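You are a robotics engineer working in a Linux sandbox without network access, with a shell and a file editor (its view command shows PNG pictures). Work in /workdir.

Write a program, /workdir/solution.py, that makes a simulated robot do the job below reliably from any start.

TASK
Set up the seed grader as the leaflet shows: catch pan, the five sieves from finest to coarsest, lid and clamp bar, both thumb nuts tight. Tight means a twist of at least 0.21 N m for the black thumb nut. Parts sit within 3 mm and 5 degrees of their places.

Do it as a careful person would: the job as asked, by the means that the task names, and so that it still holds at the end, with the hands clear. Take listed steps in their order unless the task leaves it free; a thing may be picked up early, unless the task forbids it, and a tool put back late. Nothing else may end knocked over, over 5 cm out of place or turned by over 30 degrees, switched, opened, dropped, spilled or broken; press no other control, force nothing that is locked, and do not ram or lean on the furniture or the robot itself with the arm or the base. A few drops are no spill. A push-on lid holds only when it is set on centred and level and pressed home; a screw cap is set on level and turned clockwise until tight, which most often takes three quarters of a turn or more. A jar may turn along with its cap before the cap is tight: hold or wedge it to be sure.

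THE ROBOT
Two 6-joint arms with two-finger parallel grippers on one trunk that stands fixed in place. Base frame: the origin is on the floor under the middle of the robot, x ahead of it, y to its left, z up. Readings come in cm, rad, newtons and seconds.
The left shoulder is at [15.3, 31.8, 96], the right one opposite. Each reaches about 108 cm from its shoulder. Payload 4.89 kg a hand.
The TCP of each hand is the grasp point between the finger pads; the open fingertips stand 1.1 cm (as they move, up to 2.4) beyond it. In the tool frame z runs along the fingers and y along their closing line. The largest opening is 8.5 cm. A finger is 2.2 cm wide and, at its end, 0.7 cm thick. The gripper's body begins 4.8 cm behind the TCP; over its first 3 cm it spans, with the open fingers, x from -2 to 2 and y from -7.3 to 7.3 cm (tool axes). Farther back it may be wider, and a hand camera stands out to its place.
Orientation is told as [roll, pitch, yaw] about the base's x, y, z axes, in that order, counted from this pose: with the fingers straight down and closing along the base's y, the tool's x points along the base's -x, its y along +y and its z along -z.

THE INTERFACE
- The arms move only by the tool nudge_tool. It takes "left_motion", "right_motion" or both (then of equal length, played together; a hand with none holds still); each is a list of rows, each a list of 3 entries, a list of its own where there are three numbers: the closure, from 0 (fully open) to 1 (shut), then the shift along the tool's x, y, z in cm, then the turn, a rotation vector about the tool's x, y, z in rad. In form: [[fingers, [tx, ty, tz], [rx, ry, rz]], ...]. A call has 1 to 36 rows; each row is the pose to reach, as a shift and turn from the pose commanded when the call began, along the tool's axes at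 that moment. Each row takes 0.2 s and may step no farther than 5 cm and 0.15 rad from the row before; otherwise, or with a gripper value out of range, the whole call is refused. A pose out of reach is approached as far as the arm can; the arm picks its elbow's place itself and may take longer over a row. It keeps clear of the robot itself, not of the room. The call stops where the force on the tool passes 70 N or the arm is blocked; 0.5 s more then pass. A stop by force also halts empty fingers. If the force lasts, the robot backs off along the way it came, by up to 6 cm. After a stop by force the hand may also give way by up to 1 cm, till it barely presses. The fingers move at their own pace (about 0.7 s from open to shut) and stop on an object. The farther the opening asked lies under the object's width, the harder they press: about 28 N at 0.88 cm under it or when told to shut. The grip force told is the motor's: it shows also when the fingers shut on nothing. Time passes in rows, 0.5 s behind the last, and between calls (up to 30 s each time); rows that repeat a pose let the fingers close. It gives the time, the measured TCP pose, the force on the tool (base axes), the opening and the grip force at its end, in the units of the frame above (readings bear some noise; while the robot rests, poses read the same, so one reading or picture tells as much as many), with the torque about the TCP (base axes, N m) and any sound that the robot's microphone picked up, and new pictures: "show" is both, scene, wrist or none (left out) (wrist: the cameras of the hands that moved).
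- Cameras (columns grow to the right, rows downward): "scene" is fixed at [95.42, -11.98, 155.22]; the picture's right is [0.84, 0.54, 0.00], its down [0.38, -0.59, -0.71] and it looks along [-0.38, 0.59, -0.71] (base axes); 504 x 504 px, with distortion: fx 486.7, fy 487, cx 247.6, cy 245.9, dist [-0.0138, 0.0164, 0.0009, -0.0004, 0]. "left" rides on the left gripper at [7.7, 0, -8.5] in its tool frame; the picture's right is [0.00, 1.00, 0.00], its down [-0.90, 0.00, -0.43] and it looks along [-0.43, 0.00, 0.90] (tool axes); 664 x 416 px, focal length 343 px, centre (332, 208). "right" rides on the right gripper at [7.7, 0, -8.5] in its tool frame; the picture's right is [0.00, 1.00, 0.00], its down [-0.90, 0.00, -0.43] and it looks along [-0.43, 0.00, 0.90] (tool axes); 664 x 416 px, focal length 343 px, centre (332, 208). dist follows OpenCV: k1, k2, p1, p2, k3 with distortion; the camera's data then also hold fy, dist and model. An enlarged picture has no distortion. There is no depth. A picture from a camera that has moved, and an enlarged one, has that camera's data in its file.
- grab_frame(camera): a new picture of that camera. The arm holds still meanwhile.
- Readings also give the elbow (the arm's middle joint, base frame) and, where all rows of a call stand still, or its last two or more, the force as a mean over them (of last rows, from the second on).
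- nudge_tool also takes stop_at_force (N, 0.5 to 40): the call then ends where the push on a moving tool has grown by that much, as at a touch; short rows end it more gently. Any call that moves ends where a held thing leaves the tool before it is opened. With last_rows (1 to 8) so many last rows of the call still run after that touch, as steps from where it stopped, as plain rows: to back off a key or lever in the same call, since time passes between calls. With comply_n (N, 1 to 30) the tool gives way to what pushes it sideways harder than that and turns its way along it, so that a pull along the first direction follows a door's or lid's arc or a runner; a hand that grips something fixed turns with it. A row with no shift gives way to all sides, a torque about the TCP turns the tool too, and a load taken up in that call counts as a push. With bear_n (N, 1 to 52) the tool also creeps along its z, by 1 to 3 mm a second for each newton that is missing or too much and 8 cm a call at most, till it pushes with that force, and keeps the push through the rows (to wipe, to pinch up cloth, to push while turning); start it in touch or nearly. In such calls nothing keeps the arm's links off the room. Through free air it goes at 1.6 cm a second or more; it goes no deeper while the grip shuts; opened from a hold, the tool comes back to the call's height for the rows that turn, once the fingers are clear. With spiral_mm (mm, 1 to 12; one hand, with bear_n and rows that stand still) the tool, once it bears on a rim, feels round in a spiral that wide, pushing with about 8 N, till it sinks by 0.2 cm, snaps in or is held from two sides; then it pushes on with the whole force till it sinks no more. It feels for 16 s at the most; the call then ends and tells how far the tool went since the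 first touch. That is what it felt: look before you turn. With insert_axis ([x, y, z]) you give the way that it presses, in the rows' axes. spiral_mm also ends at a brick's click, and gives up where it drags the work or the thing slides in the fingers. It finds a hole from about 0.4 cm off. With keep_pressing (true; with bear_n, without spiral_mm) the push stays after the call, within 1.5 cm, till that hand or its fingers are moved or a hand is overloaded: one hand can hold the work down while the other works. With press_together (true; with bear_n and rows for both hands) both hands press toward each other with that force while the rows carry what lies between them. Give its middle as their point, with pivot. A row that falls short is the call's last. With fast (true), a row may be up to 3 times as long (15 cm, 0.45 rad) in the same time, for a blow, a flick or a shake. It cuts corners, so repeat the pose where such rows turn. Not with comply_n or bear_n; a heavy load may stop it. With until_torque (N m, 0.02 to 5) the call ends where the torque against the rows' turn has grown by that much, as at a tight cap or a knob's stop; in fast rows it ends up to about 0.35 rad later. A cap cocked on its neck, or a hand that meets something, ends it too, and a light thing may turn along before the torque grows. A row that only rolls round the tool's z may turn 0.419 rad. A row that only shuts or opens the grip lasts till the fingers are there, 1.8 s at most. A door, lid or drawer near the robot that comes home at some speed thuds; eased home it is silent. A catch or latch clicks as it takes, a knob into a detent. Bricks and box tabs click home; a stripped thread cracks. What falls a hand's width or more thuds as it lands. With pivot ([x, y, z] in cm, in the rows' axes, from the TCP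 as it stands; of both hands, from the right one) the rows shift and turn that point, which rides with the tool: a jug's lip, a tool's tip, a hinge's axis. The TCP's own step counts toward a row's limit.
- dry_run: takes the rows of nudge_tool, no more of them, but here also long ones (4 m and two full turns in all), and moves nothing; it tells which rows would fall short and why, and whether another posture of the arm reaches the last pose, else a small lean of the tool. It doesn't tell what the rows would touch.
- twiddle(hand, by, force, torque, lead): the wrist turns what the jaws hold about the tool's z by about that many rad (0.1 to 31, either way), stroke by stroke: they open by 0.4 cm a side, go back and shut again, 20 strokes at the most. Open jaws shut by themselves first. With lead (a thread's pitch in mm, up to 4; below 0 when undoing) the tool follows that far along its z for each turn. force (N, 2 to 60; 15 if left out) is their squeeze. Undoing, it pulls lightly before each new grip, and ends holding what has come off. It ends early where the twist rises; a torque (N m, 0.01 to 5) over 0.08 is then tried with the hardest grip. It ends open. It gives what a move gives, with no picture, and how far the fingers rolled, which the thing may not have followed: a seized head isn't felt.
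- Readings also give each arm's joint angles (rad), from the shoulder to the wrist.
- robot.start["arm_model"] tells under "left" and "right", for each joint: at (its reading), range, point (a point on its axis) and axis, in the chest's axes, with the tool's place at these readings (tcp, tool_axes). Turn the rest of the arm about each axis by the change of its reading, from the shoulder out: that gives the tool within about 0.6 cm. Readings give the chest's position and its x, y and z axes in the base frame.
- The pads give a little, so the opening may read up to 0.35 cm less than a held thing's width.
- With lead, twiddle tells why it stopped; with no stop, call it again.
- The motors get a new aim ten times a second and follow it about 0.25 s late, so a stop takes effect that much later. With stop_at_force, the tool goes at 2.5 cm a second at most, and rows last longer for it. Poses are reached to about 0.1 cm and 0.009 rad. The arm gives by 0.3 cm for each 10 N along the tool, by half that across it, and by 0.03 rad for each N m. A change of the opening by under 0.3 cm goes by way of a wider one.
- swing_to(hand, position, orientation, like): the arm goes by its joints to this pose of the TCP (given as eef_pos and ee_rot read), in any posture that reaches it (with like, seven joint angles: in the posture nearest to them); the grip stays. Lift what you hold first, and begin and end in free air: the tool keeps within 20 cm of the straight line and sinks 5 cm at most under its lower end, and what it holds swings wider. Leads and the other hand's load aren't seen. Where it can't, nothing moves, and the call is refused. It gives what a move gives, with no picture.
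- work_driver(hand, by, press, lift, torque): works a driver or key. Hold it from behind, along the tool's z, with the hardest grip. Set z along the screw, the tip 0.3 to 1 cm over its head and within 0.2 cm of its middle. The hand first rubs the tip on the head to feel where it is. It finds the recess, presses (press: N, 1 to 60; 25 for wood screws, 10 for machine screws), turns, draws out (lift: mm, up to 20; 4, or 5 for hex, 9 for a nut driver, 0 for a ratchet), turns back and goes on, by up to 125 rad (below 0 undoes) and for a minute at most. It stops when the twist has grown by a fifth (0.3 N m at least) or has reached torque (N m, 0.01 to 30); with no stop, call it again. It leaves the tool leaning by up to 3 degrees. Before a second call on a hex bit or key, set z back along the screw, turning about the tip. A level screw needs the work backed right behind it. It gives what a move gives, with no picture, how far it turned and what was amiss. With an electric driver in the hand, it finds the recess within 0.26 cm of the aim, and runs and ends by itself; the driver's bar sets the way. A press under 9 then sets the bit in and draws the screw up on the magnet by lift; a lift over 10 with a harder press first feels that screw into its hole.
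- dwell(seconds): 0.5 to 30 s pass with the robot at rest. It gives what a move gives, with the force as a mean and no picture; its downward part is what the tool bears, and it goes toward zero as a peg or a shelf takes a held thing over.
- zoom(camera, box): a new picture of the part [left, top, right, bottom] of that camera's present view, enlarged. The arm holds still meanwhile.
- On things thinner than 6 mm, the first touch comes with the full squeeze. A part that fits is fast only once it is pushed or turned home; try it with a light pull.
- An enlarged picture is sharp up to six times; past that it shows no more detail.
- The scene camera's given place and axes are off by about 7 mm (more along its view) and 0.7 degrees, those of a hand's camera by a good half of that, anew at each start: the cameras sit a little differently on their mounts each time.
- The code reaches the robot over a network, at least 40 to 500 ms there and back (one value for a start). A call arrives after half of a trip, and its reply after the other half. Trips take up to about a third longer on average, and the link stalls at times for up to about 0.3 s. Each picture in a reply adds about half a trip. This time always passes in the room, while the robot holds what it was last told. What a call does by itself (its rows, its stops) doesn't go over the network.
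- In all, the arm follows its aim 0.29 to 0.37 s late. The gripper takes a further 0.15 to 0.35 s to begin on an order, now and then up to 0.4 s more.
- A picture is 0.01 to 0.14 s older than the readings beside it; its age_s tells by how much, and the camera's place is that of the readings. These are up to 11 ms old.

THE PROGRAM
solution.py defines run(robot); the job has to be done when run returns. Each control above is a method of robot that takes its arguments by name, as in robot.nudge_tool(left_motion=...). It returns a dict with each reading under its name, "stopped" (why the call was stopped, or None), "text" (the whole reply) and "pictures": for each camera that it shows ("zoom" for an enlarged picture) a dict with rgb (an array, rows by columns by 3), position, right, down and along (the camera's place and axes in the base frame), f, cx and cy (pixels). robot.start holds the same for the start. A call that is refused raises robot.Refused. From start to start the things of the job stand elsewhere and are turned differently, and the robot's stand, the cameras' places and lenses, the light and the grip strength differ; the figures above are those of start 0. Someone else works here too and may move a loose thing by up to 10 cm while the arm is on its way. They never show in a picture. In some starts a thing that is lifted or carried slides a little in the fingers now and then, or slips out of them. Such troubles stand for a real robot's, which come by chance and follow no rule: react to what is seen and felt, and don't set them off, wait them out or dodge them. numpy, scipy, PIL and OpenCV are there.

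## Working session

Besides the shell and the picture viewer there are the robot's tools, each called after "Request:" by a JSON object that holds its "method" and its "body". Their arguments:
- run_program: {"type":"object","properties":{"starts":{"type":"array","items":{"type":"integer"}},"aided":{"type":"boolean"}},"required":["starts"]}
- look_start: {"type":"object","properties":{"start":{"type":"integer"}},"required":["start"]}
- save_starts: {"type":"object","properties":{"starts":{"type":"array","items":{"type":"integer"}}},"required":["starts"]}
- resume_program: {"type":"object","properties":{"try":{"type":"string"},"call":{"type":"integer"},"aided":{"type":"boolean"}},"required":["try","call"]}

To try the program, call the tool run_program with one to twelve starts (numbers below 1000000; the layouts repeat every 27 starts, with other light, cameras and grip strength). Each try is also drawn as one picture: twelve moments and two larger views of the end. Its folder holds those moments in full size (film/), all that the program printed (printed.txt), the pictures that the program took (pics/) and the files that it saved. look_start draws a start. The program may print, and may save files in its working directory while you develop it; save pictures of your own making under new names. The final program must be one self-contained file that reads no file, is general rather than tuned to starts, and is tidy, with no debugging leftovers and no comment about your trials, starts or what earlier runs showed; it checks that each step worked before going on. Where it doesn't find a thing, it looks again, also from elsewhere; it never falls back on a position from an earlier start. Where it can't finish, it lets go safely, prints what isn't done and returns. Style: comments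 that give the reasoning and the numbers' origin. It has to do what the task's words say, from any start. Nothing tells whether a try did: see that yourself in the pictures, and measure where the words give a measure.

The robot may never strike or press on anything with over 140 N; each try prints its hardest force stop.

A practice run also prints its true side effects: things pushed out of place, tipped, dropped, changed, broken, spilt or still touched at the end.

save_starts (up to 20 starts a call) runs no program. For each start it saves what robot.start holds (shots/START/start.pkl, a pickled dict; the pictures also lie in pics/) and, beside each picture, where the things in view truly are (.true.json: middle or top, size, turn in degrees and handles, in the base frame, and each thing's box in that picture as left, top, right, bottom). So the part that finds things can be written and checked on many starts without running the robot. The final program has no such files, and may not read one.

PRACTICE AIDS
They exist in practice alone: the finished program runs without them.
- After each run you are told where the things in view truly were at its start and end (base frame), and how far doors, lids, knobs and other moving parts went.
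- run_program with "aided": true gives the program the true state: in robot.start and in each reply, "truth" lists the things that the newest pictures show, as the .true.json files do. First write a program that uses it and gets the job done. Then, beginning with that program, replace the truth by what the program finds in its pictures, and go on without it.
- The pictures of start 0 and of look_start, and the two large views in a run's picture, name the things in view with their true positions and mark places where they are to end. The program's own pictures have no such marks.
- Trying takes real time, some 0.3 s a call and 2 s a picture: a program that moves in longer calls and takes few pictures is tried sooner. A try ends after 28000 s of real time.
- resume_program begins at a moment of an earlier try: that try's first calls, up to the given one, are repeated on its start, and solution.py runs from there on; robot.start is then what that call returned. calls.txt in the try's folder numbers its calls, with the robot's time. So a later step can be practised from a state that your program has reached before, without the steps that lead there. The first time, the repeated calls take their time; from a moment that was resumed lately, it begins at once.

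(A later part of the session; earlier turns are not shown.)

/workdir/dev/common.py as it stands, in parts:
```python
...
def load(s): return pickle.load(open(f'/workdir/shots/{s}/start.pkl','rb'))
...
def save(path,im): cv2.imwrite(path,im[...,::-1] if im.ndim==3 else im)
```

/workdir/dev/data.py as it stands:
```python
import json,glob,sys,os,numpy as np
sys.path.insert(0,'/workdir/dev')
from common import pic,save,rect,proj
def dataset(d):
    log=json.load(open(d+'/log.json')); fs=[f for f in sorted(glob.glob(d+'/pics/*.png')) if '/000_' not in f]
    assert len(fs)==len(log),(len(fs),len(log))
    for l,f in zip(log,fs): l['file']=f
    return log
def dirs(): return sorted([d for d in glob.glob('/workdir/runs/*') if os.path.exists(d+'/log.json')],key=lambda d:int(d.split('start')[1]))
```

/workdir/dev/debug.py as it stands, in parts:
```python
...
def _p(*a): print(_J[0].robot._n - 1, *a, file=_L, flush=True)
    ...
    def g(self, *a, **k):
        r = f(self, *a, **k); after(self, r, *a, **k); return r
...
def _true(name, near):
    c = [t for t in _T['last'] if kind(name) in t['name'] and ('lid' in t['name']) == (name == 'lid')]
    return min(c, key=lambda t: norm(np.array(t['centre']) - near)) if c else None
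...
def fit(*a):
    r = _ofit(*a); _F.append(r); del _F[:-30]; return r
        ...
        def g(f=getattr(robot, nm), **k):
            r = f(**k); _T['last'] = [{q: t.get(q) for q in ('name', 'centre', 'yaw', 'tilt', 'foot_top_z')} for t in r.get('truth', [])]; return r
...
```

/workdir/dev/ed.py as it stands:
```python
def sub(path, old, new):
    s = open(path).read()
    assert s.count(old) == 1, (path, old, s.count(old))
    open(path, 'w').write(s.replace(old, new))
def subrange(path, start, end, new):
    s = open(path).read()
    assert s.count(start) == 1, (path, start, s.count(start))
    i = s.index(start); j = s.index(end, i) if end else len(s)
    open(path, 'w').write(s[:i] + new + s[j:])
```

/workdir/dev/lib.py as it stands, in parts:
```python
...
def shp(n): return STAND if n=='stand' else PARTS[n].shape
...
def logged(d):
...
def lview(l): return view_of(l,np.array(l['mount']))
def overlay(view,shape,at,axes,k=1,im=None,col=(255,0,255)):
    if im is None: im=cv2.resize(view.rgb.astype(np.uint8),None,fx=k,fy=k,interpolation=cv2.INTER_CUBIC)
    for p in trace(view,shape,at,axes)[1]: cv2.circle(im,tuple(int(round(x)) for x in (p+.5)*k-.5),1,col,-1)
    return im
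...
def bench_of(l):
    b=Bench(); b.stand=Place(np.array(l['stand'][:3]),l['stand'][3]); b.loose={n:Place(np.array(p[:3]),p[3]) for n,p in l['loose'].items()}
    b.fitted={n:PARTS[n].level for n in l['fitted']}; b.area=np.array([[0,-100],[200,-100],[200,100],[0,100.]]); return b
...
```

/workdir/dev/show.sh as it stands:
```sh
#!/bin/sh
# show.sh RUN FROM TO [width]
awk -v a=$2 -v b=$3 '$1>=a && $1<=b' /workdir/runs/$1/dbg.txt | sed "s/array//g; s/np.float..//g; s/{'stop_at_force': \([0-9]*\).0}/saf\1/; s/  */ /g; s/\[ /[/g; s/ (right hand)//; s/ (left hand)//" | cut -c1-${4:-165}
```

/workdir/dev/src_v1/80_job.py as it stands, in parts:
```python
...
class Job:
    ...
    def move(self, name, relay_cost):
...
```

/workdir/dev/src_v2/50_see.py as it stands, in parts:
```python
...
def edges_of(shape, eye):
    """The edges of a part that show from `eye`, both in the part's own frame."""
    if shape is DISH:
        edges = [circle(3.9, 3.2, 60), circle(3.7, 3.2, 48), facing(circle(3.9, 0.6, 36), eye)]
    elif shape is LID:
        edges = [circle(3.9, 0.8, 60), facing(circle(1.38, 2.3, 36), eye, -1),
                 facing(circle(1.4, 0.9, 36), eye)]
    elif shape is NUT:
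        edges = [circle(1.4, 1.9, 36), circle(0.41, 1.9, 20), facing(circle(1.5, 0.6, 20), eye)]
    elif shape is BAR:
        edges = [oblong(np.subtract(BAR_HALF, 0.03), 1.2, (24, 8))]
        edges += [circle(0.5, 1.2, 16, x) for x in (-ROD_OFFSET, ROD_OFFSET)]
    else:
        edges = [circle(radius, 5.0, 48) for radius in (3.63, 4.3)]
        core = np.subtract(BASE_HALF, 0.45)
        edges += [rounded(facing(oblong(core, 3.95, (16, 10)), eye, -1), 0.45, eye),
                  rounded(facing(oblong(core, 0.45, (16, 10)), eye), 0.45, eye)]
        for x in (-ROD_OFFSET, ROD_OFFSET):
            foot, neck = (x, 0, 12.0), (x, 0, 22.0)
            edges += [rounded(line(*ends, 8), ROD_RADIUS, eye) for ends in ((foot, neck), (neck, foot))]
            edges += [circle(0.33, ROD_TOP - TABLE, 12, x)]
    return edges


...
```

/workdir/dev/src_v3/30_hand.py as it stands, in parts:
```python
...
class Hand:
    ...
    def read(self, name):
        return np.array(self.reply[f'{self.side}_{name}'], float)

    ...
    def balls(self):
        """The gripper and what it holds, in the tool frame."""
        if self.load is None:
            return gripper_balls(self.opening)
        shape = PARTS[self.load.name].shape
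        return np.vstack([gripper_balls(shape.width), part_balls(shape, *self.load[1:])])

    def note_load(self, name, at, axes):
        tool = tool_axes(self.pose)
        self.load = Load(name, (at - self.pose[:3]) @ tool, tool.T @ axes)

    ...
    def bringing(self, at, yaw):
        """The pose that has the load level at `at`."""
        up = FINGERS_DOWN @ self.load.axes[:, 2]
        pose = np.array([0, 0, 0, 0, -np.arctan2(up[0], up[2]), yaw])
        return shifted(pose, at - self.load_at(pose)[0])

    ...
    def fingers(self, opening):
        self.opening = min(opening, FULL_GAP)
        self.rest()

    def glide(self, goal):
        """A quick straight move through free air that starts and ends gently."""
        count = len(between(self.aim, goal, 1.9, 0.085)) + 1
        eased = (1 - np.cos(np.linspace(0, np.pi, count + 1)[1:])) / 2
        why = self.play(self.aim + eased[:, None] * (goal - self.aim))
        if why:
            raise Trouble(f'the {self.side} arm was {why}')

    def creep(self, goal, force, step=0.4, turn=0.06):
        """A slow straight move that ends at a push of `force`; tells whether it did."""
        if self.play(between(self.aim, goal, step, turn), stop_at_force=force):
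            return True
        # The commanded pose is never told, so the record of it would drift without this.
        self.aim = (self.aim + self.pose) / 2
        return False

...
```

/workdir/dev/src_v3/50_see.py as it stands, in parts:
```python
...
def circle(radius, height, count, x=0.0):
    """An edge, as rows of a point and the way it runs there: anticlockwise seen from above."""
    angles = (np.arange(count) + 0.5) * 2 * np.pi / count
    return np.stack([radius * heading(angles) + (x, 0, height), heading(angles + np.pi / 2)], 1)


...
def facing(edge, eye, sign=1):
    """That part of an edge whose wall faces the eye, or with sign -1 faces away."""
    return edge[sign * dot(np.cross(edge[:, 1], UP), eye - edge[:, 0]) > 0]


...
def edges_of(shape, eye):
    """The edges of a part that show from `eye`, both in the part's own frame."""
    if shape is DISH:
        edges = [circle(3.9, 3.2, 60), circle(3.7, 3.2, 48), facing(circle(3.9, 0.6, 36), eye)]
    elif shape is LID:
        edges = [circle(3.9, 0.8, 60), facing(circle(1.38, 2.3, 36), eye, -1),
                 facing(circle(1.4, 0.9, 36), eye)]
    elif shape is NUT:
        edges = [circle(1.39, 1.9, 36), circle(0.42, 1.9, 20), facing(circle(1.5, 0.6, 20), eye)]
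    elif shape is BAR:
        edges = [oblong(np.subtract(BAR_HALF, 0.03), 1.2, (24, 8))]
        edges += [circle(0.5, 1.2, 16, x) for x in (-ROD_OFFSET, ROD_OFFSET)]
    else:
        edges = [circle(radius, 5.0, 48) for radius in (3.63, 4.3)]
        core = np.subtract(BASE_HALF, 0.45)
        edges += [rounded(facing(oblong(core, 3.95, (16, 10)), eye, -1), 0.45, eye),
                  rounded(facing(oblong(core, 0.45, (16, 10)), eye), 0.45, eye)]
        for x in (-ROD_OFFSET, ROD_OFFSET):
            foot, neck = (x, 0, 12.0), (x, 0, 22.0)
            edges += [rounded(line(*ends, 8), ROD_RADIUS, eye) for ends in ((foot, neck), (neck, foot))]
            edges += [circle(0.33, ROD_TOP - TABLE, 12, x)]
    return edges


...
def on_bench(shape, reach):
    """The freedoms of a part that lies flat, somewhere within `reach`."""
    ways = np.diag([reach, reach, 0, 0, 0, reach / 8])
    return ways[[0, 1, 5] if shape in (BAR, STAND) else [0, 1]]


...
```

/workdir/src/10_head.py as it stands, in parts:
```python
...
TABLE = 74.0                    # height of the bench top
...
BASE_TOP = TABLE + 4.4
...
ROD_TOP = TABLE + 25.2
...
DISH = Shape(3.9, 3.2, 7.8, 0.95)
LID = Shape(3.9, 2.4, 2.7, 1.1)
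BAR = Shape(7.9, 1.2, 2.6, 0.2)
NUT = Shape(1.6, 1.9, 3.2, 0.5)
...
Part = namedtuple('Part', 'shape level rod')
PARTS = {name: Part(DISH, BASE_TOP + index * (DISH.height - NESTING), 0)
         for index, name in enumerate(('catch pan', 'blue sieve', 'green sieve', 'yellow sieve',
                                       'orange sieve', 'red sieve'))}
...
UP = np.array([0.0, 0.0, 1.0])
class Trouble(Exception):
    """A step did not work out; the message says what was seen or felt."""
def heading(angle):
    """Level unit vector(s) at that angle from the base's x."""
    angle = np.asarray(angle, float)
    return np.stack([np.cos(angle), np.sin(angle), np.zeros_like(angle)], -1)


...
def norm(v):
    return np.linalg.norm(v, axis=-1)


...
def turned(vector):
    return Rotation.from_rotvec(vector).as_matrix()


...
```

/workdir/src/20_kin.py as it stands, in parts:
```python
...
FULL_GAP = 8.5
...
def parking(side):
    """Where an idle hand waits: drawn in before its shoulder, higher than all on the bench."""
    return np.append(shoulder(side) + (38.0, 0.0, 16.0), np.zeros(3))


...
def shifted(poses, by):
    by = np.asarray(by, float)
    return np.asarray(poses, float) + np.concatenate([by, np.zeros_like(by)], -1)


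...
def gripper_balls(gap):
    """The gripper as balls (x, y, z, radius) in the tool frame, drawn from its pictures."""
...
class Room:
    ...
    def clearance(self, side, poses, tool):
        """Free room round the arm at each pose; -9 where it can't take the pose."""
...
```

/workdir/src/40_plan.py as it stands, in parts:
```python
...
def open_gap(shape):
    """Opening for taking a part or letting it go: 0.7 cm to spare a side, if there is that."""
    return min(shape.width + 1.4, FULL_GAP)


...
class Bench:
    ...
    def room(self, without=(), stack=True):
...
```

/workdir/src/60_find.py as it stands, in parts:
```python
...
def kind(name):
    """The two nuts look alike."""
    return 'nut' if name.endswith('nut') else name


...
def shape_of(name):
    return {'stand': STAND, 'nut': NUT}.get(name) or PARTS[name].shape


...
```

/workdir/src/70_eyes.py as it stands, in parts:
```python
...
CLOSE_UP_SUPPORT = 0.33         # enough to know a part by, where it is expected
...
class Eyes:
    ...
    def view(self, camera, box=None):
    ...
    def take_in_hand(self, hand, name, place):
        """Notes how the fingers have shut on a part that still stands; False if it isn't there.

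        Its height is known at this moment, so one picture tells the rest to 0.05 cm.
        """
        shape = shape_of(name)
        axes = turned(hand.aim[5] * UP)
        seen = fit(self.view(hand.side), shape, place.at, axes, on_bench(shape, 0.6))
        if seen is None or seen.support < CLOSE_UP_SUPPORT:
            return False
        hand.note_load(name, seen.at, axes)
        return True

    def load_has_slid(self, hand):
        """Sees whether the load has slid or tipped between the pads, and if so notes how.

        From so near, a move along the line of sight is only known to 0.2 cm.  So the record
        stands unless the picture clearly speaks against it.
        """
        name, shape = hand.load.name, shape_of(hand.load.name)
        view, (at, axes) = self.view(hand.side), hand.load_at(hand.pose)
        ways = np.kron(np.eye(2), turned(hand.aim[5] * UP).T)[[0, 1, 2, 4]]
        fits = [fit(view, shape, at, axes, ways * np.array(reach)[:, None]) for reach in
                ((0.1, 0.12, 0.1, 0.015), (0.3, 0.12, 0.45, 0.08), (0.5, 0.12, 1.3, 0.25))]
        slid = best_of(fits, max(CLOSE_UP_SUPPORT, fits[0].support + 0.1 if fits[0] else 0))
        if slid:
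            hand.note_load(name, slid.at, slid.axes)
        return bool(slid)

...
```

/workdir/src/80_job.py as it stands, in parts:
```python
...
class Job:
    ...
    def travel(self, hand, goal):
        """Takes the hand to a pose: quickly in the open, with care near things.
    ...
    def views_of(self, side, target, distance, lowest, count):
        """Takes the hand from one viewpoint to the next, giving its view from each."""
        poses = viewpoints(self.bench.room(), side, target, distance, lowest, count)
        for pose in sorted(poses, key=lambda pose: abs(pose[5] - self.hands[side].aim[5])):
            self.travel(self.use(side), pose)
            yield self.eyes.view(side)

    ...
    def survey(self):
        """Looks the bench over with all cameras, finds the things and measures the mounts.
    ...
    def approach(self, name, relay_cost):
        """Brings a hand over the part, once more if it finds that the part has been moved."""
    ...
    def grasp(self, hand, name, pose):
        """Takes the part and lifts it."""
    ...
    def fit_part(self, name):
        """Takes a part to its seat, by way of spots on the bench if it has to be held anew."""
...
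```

View /workdir/runs/028_start4/film.png

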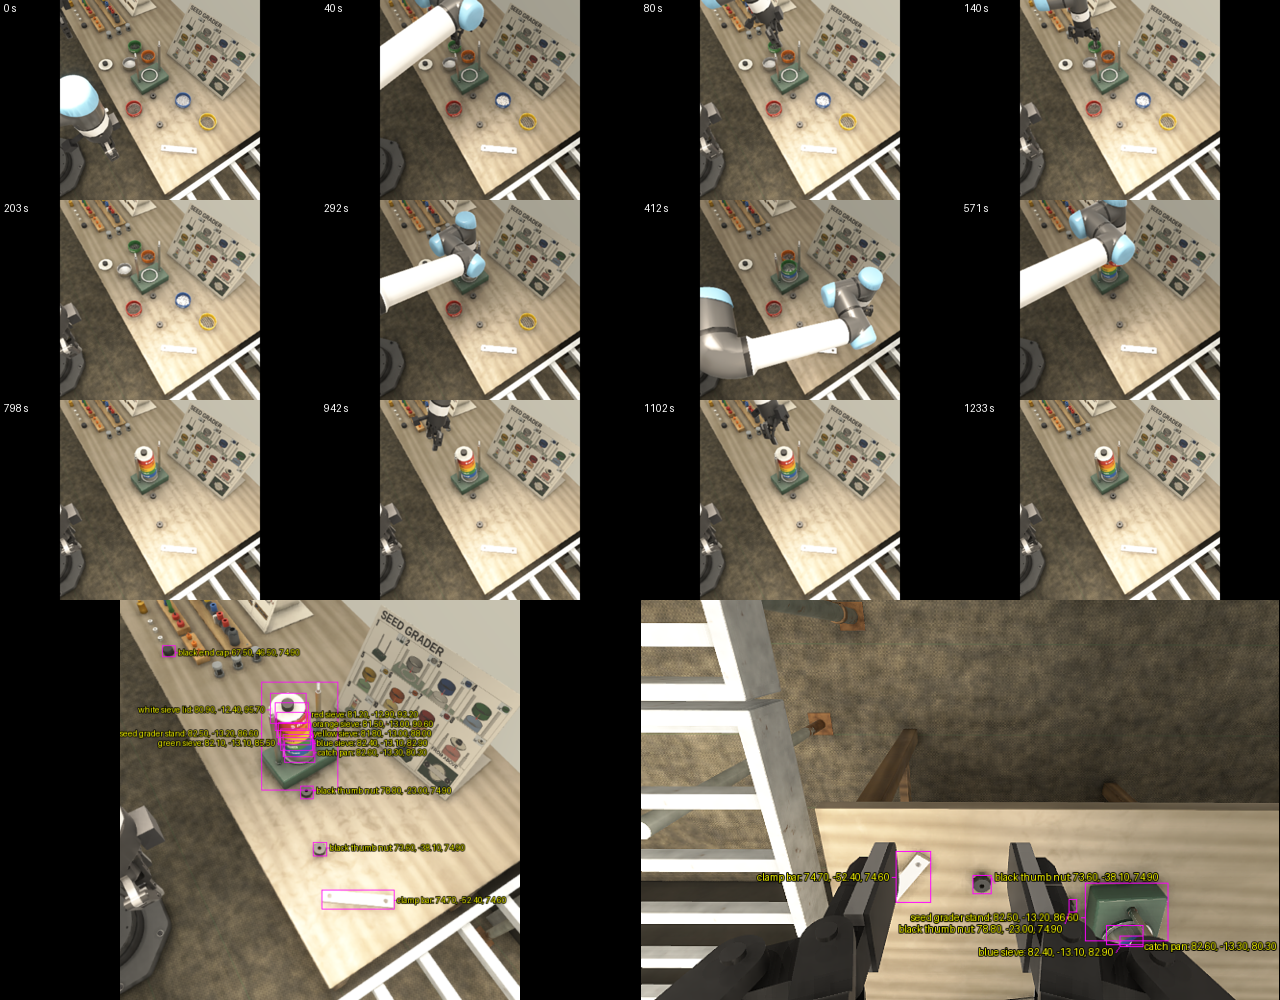

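```bash
cd /workdir; cat > dev/t.py <<'E'
from lib import *
from PIL import Image
ims=[]
L={l['n']:l for l in logged('/workdir/runs/028_start4')}
for n in (256,261):
    l=L[n]; v=lview(l); b=bench_of(l); print([t for t in l['truth'] if 'lid' in t['name']], b.loose['lid'])
    f=fit(v,LID,b.loose['lid'].at,np.eye(3),on_bench(LID,.7)); print(f and (f.at,f.support))
    ims.append(overlay(v,LID,f.at,f.axes))
for n,l in L.items():
    if 258<n<300: print(n,[(t['centre'],t['tilt']) for t in l['truth'] if 'lid' in t['name'] or 'red' in t['name']])
for d,ns in (('18',(47,132,196)),('14',(94,))):
    L={l['n']:l for l in logged('/workdir/runs/028_start'+d)}
    for n in ns:
        l=L[n]; v=lview(l); b=bench_of(l); nm='catch pan' if n==47 else 'green sieve'
        f=fit(v,DISH,b.loose[nm].at,np.eye(3),on_bench(DISH,.6)); print(f.at,f.support,[(t['centre'],t['tilt']) for t in l['truth'] if nm in t['name']],np.array(l['mount']))
        ims.append(overlay(v,DISH,f.at,f.axes))
        f=fit(v,DISH,f.at,np.eye(3),np.diag([.3,.3,.5,0,0,0])[:3]); print('   ',f.at,f.support)
Image.fromarray(np.vstack([np.hstack(ims[i:i+2]) for i in (0,2,4)])).save('/tmp/a.png')
E
python3 dev/t.py; dev/show.sh 028_start18 112 117; dev/show.sh 028_start20 60 66
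```

```text
[{'name': 'white sieve lid', 'centre': [82.5, -12.8, 95.5], 'yaw': -25.0, 'tilt': 11, 'foot_top_z': [93.4, 97.6]}] Place(at=array([ 82.76, -12.57,  94.  ]), yaw=0.06592765721424468)
(array([ 82.76, -12.64,  94.  ]), np.float64(0.33719886396700655))
[{'name': 'white sieve lid', 'centre': [82.5, -12.8, 95.5], 'yaw': -25.0, 'tilt': 11, 'foot_top_z': [93.4, 97.6]}] Place(at=array([ 82.76, -12.57,  94.  ]), yaw=0.06592765721424468)
(array([ 82.71, -12.68,  94.  ]), np.float64(0.4608066466177254))
261 [([82.5, -13.3, 93.0], 0), ([82.5, -12.8, 95.5], 11)]
265 [([82.5, -13.3, 93.0], 0), ([82.5, -12.8, 95.5], 11)]
269 [([82.5, -13.3, 93.0], 0), ([82.5, -12.8, 95.5], 11)]
275 [([81.5, -12.5, 93.2], 6), ([81.4, -11.9, 95.7], 6)]
280 [([81.2, -12.9, 93.2], 5), ([80.9, -12.4, 95.7], 9)]
283 [([81.2, -12.9, 93.2], 5), ([80.9, -12.4, 95.7], 9)]
286 [([81.2, -12.9, 93.2], 5), ([80.9, -12.4, 95.7], 9)]
288 [([81.2, -12.9, 93.2], 5), ([80.9, -12.4, 95.7], 9)]
289 [([81.2, -12.9, 93.2], 5), ([80.9, -12.4, 95.7], 9)]
290 [([81.2, -12.9, 93.2], 5), ([80.9, -12.4, 95.7], 9)]
291 [([81.2, -12.9, 93.2], 5), ([80.9, -12.4, 95.7], 9)]
293 [([81.2, -12.9, 93.2], 5), ([80.9, -12.4, 95.7], 9)]
296 [([81.2, -12.9, 93.2], 5), ([80.9, -12.4, 95.7], 9)]
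298 [([81.2, -12.9, 93.2], 5), ([80.9, -12.4, 95.7], 9)]
[73.75 20.28 74.  ] 0.4082382714826138 [([73.7, 20.2, 75.6], 0)] [-0.01 -0.23 -0.08  0.    0.01  0.  ]
    [73.8  20.32 73.89] 0.7216320677276725
[85.96  9.13 74.  ] 0.3143846707412445 [([86.0, 9.1, 75.6], 0)] [ 0.02  0.38  0.21  0.   -0.    0.  ]
    [86.    9.05 73.91] 0.6853129676417292
[78.56  8.03 74.  ] 0.2772611869261251 [([78.6, 8.0, 75.6], 0)] [-0.01 -0.23 -0.08  0.    0.01  0.  ]
    [78.68  8.03 73.9 ] 0.6588231204916576
[90.72 23.99 74.  ] 0.45334770874722397 [([90.7, 24.1, 75.6], 0)] [-0.01  0.7  -0.47  0.   -0.    0.  ]
    [90.76 23.99 73.9 ] 0.7210926033602915
112 r t 335.2 1 [78.61 7.77 82.79 -0. -0.03 0.66] e [-0.11 -0.01 -0.07] F [-0.5 1. 0.1] T [-0.05 -0.01 0.04] g 8.52 
113 notice {'lid': ([68.7 , 5.81]), 'clamp bar': ([80.46, -6.94]), 'green sieve': ([78.87, 7.78])}
114 r t 340.3 17 [78.83 7.8 76.33 -0. -0.03 0.66] e [-0.04 0.02 -0.03] F [0.2 -0.1 0.1] T [0. 0.01 0.03] g 8.52 saf4 
115 r t 341.6 1 [78.83 7.8 76.32 -0. -0.03 0.66] e [-0.02 0.01 -0.02] F [0.6 -0.1 -0.6] T [0.05 0. -0.03] g 6.82 
116 r t 342.9 1 [78.83 7.8 76.32 -0. -0.03 0.66] e [-0.02 0.01 -0.02] F [-0.2 0. 0.3] T [0.04 0.04 -0.01] g 8.53 
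117 r t 347.1 17 [78.84 7.76 82.79 0. -0.04 0.66] e [-0.03 -0.02 -0.07] F [1.2 0.4 0.2] T [-0.02 -0.06 0.04] g 8.53 saf7 
117 TROUBLE the fingers did not get round the green sieve
61 r t 223.6 37 [84.84 3.89 83.01 0. -0.07 1.67] e [0.32 -0.14 0.12] F [0.2 -0.3 0.2] T [0.01 -0.03 -0.03] g 8.51 
62 r t 224.5 1 [84.84 3.88 83.03 0. -0.07 1.67] e [0.32 -0.15 0.14] F [0.3 0.4 -0.8] T [-0.02 0.02 -0.01] g 8.51 
63 notice {'orange sieve': ([92.68, 10.3 ]), 'lid': ([76.87, 9.39]), 'first nut': ([69.86, 0.1 ]), 'catch pan': ([84.45, 4.17])}
64 r t 229.2 17 [84.91 4.05 78.04 0. -0.07 1.67] e [0.44 -0.09 -0.01] F [1. 0. 0.2] T [0.01 0.03 -0.02] g 8.51 saf4 stopped in row 16: the force on the tool changed 
65 r t 230.1 1 [84.77 4.1 78.08 0. -0.07 1.67] e [0.3 -0.04 0.03] F [-0.1 -0.7 -0.5] T [0.03 0. 0.01] g 8.51 
66 r t 233.4 13 [84.85 3.96 82.99 0. -0.07 1.67] e [0.4 -0.21 0.1 ] F [0.1 0. -0.1] T [-0.02 0.02 0.01] g 8.51 saf7 
66 TROUBLE the fingers did not get round the catch pan
```

View /tmp/a.png

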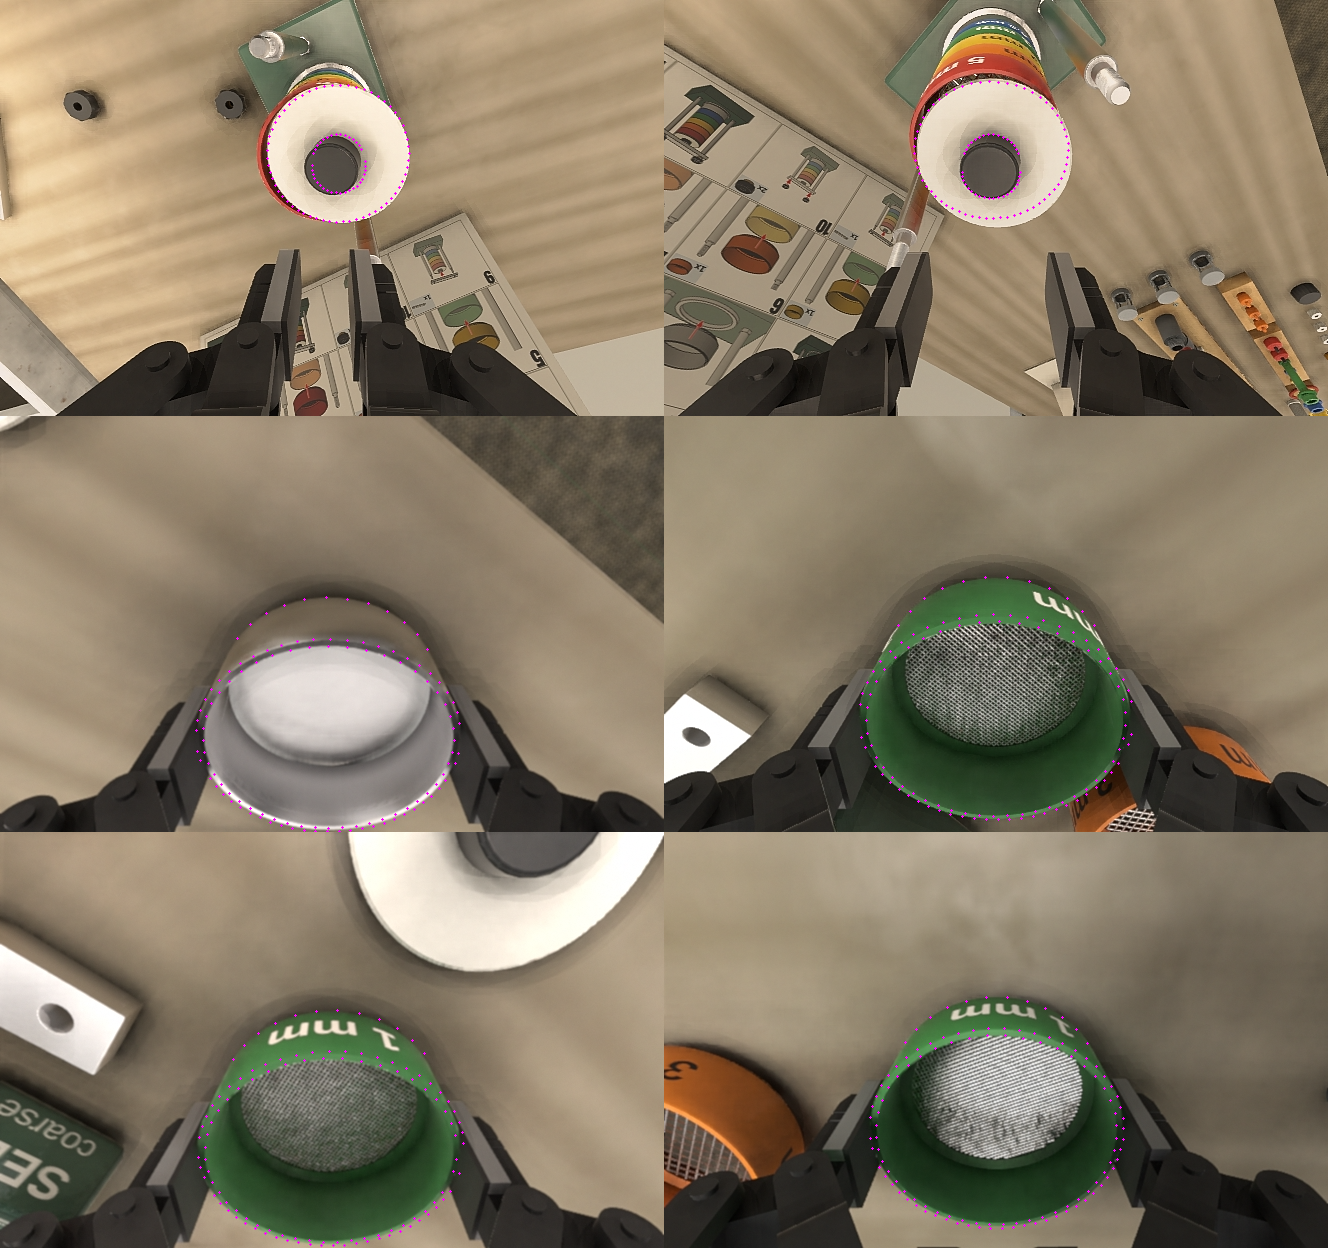

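```bash
cd /workdir; cat > dev/t.py <<'E'
from lib import *
import lib
L=[]
for d in sorted(glob.glob('/workdir/runs/028_start*')):
    ns={int(x.split()[0]):x for x in open(d+'/dbg.txt') if ' TAKE ' in x}
    for l in logged(d):
        if l['n'] in ns: l['name']=[n for n in PARTS if n in ns[l['n']]][0]; L.append(l)
oe=lib.edges_of
for dims in ((3.9,3.7,3.9,.6),(3.87,3.67,3.9,.6),(3.86,3.68,3.88,.6)):
    lib.edges_of=lambda s,eye:[circle(dims[0], 3.2, 60), circle(dims[1], 3.2, 48), facing(circle(*dims[2:], 36), eye)] if s is DISH else oe(s,eye)
    R={}
    for l in L:
        n=l['name']; sh=shp(n)
        if sh is not DISH and dims[0]!=3.9: continue
        v=lview(l); p=np.array(l['poses'][l['cam']]); Y=turned(p[5]*UP); at=np.array(l['loose'][n][:3])
        t=min([t for t in l['truth'] if kind(n) in t['name']],key=lambda t:norm(np.array(t['centre'])-at)); tc=np.array([*t['centre'][:2],74])
        f=fit(v,sh,at,Y,on_bench(sh,.6)); g=fit(v,sh,at,Y,np.diag([.6,.6,.2,0,0,0])[:3])
        R.setdefault(sh,[]).append([*((f.at-tc)@Y)[:2],f.support,*((g.at-tc)@Y),g.support])
    for k,r in R.items(): r=np.array(r); print(dims,k[:2],len(r),np.median(r,0),r.std(0),r[:,[2,6]].min(0))
E
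python3 dev/t.py; python3 -c "
import json,glob
j=json.load(open(glob.glob('/workdir/shots/3/pics/*scene.true.json')[0])); j=j if isinstance(j,list) else j['things']
for t in j[:2]+j[-3:]: print(t)"
```

```text
(3.9, 3.7, 3.9, 0.6) (3.9, 3.2) 107 [ 0.05  0.02  0.53  0.09  0.02 -0.05  0.69] [0.07 0.07 0.11 0.06 0.07 0.03 0.07] [0.29 0.5 ]
(3.9, 3.7, 3.9, 0.6) (3.9, 2.4) 12 [ 0.04 -0.02  0.81  0.03 -0.01  0.05  0.86] [0.05 0.07 0.1  0.05 0.07 0.03 0.04] [0.54 0.77]
(3.9, 3.7, 3.9, 0.6) (7.9, 1.2) 12 [ 0.03  0.02  0.91  0.04  0.01 -0.    0.82] [0.06 0.07 0.04 0.06 0.08 0.05 0.09] [0.82 0.59]
(3.9, 3.7, 3.9, 0.6) (1.6, 1.9) 22 [-0.01  0.    0.68 -0.06  0.    0.07  0.69] [0.07 0.08 0.11 0.07 0.08 0.04 0.11] [0.5 0.5]
(3.87, 3.67, 3.9, 0.6) (3.9, 3.2) 107 [ 0.04  0.02  0.65  0.05  0.02 -0.01  0.69] [0.06 0.07 0.09 0.06 0.07 0.03 0.06] [0.35 0.5 ]
(3.86, 3.68, 3.88, 0.6) (3.9, 3.2) 107 [ 0.04  0.02  0.65  0.04  0.02 -0.01  0.69] [0.06 0.07 0.1  0.06 0.07 0.03 0.07] [0.31 0.5 ]
{'name': 'seed grader stand', 'centre': [84.9, -8.6, 86.6], 'size': [17.0, 11.5, 25.2], 'yaw': -100.0, 'tilt': 0, 'foot_top_z': [74.0, 99.2], 'box': [269, 125, 331, 280]}
{'name': 'catch pan', 'centre': [76.4, 19.3, 75.6], 'size': [7.8, 7.8, 3.2], 'yaw': 128.0, 'tilt': 0, 'foot_top_z': [74.0, 77.2], 'box': [221, 153, 255, 182]}
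{'name': 'black thumb nut', 'centre': [82.3, 9.5, 74.9], 'size': [3.2, 3.2, 1.9], 'yaw': 115.0, 'tilt': 0, 'foot_top_z': [74.0, 75.9], 'box': [262, 186, 276, 199]}
{'name': 'black thumb nut', 'centre': [78.8, -31.4, 74.9], 'size': [3.2, 3.2, 1.9], 'yaw': 84.0, 'tilt': 0, 'foot_top_z': [74.0, 75.9], 'box': [282, 332, 301, 351]}
{'name': 'grey cage', 'centre': [77.5, 38.5, 76.1], 'size': [3.0, 3.0, 4.3], 'yaw': -90.0, 'tilt': 0, 'foot_top_z': [74.0, 78.3], 'box': [227, 114, 239, 133]}
```

```bash
cd /workdir; cat > /tmp/e.py <<'E'
exec(open('dev/ed.py').read())
f='src/50_see.py'
sub(f,"circle(3.9, 3.2, 60), circle(3.7, 3.2, 48)","circle(3.87, 3.2, 60), circle(3.67, 3.2, 48)")
sub(f,"circle(1.39, 1.9, 36)","circle(1.4, 1.9, 36)")
f='src/70_eyes.py'
subrange(f,"        seen = fit(self.view(hand.side), shape, place.at","    def load_has_slid",'''        seen = fit(self.view(hand.side), shape, place.at, axes, np.eye(3, 6) * [[0.6], [0.6], [0.2]])
        if seen is None or seen.support < CLOSE_UP_SUPPORT:
            return False
        hand.note_load(name, np.append(seen.at[:2], place.at[2]), axes)
        return True

''')
f='src/30_hand.py'
sub(f,'''            raise Trouble(f'the {self.side} arm was {why}')
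''','''            raise Trouble(f'the {self.side} arm was {why}')
        self.trim(0.5)
''')
sub(f,'''        # The commanded pose is never told, so the record of it would drift without this.
        self.aim = (self.aim + self.pose) / 2
''','''        self.trim(1.0)
''')
sub(f,'''    def glide(self''','''    def trim(self, trust):
        """Draws the record of the commanded pose, which is never told, toward the measured one.

        The wrist may rest 0.009 rad off for good, and that would bend every long move.
        """
        self.aim = self.aim + trust * (self.pose - self.aim) * np.repeat([0.5, 0.08], 3)

    def glide(self''')
E
python3 /tmp/e.py; cat > dev/drop_run.py <<'E'

def _work(j):
    rng = np.random.default_rng(int(abs(j.robot.start['right_eef_pos'][0]) * 100))
    for side, hand in j.hands.items(): hand.glide(parking(side))
    j.survey(); b = j.bench; n_fit = 0; out = []
    drops = set(rng.choice(6, 3, replace=False))
    for i, name in enumerate(list(PARTS)):
        sh = shape_of(name)
        if sh is not NUT: PARTS[name] = Part(sh, BASE_TOP + 2.6 * n_fit if sh is not BAR else PARTS[name].level, 0)
        try:
            if sh is DISH and i not in drops:
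                j.fit_part(name); n_fit += 1; continue
            grip, spot, pose = j.approach(name, 9); hand = j.hands[grip.side]
            if grip.cant: continue
            j.grasp(hand, name, pose)
            for _ in range(300):
                d = rng.uniform(0.5, 9) if sh in (DISH, LID) else rng.uniform(2, 16)
                at = b.stand.at + d * heading(rng.uniform(0, 6.3)); at[2] = BASE_TOP + 2.6 * n_fit + rng.uniform(2, 14)
                goal = hand.bringing(at, hand.aim[5] + rng.normal() * 0.7)
                if b.room().clearance(hand.side, goal, hand.balls())[0] > 0.8 and b.room().clearance(hand.side, goal, gripper_balls(open_gap(sh)))[0] > 0.5: break
            else: goal = shifted(hand.aim, 5 * UP); at = goal[:3]
            j.travel(hand, goal); hand.load = None; hand.fingers(open_gap(sh)); hand.fingers(FULL_GAP if sh is DISH else open_gap(sh))
            n0 = j.robot._n; T = None
            for v in j.views_of(hand.side, np.append(at[:2], TABLE + 3), 32, ROD_TOP + 4, 4): T = _true(name, at) or T
            _p('DROP', name, at - b.stand.at, T); _S.append('[%s]' % (T and (T['tilt'], T['centre'][2]),))
            out.append(dict(name=name, at=list(at), n=(n0, j.robot._n), truth=T, fitted=dict(b.fitted))); json.dump(out, open('drops.json', 'w'))
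            if T: b.tall.append((np.array(T['centre']), np.eye(3), (min(sh.radius, 4),) * 2 + (2.5,)))
        except Trouble as e:
            _S.append(str(e)[:30])
            for h in j.hands.values(): h.load = None; h.fingers(FULL_GAP)
Job.work = _work
Job.leave = lambda j: None
E
./build.sh dev/drop_run.py
```

```text
1922 solution.py
```

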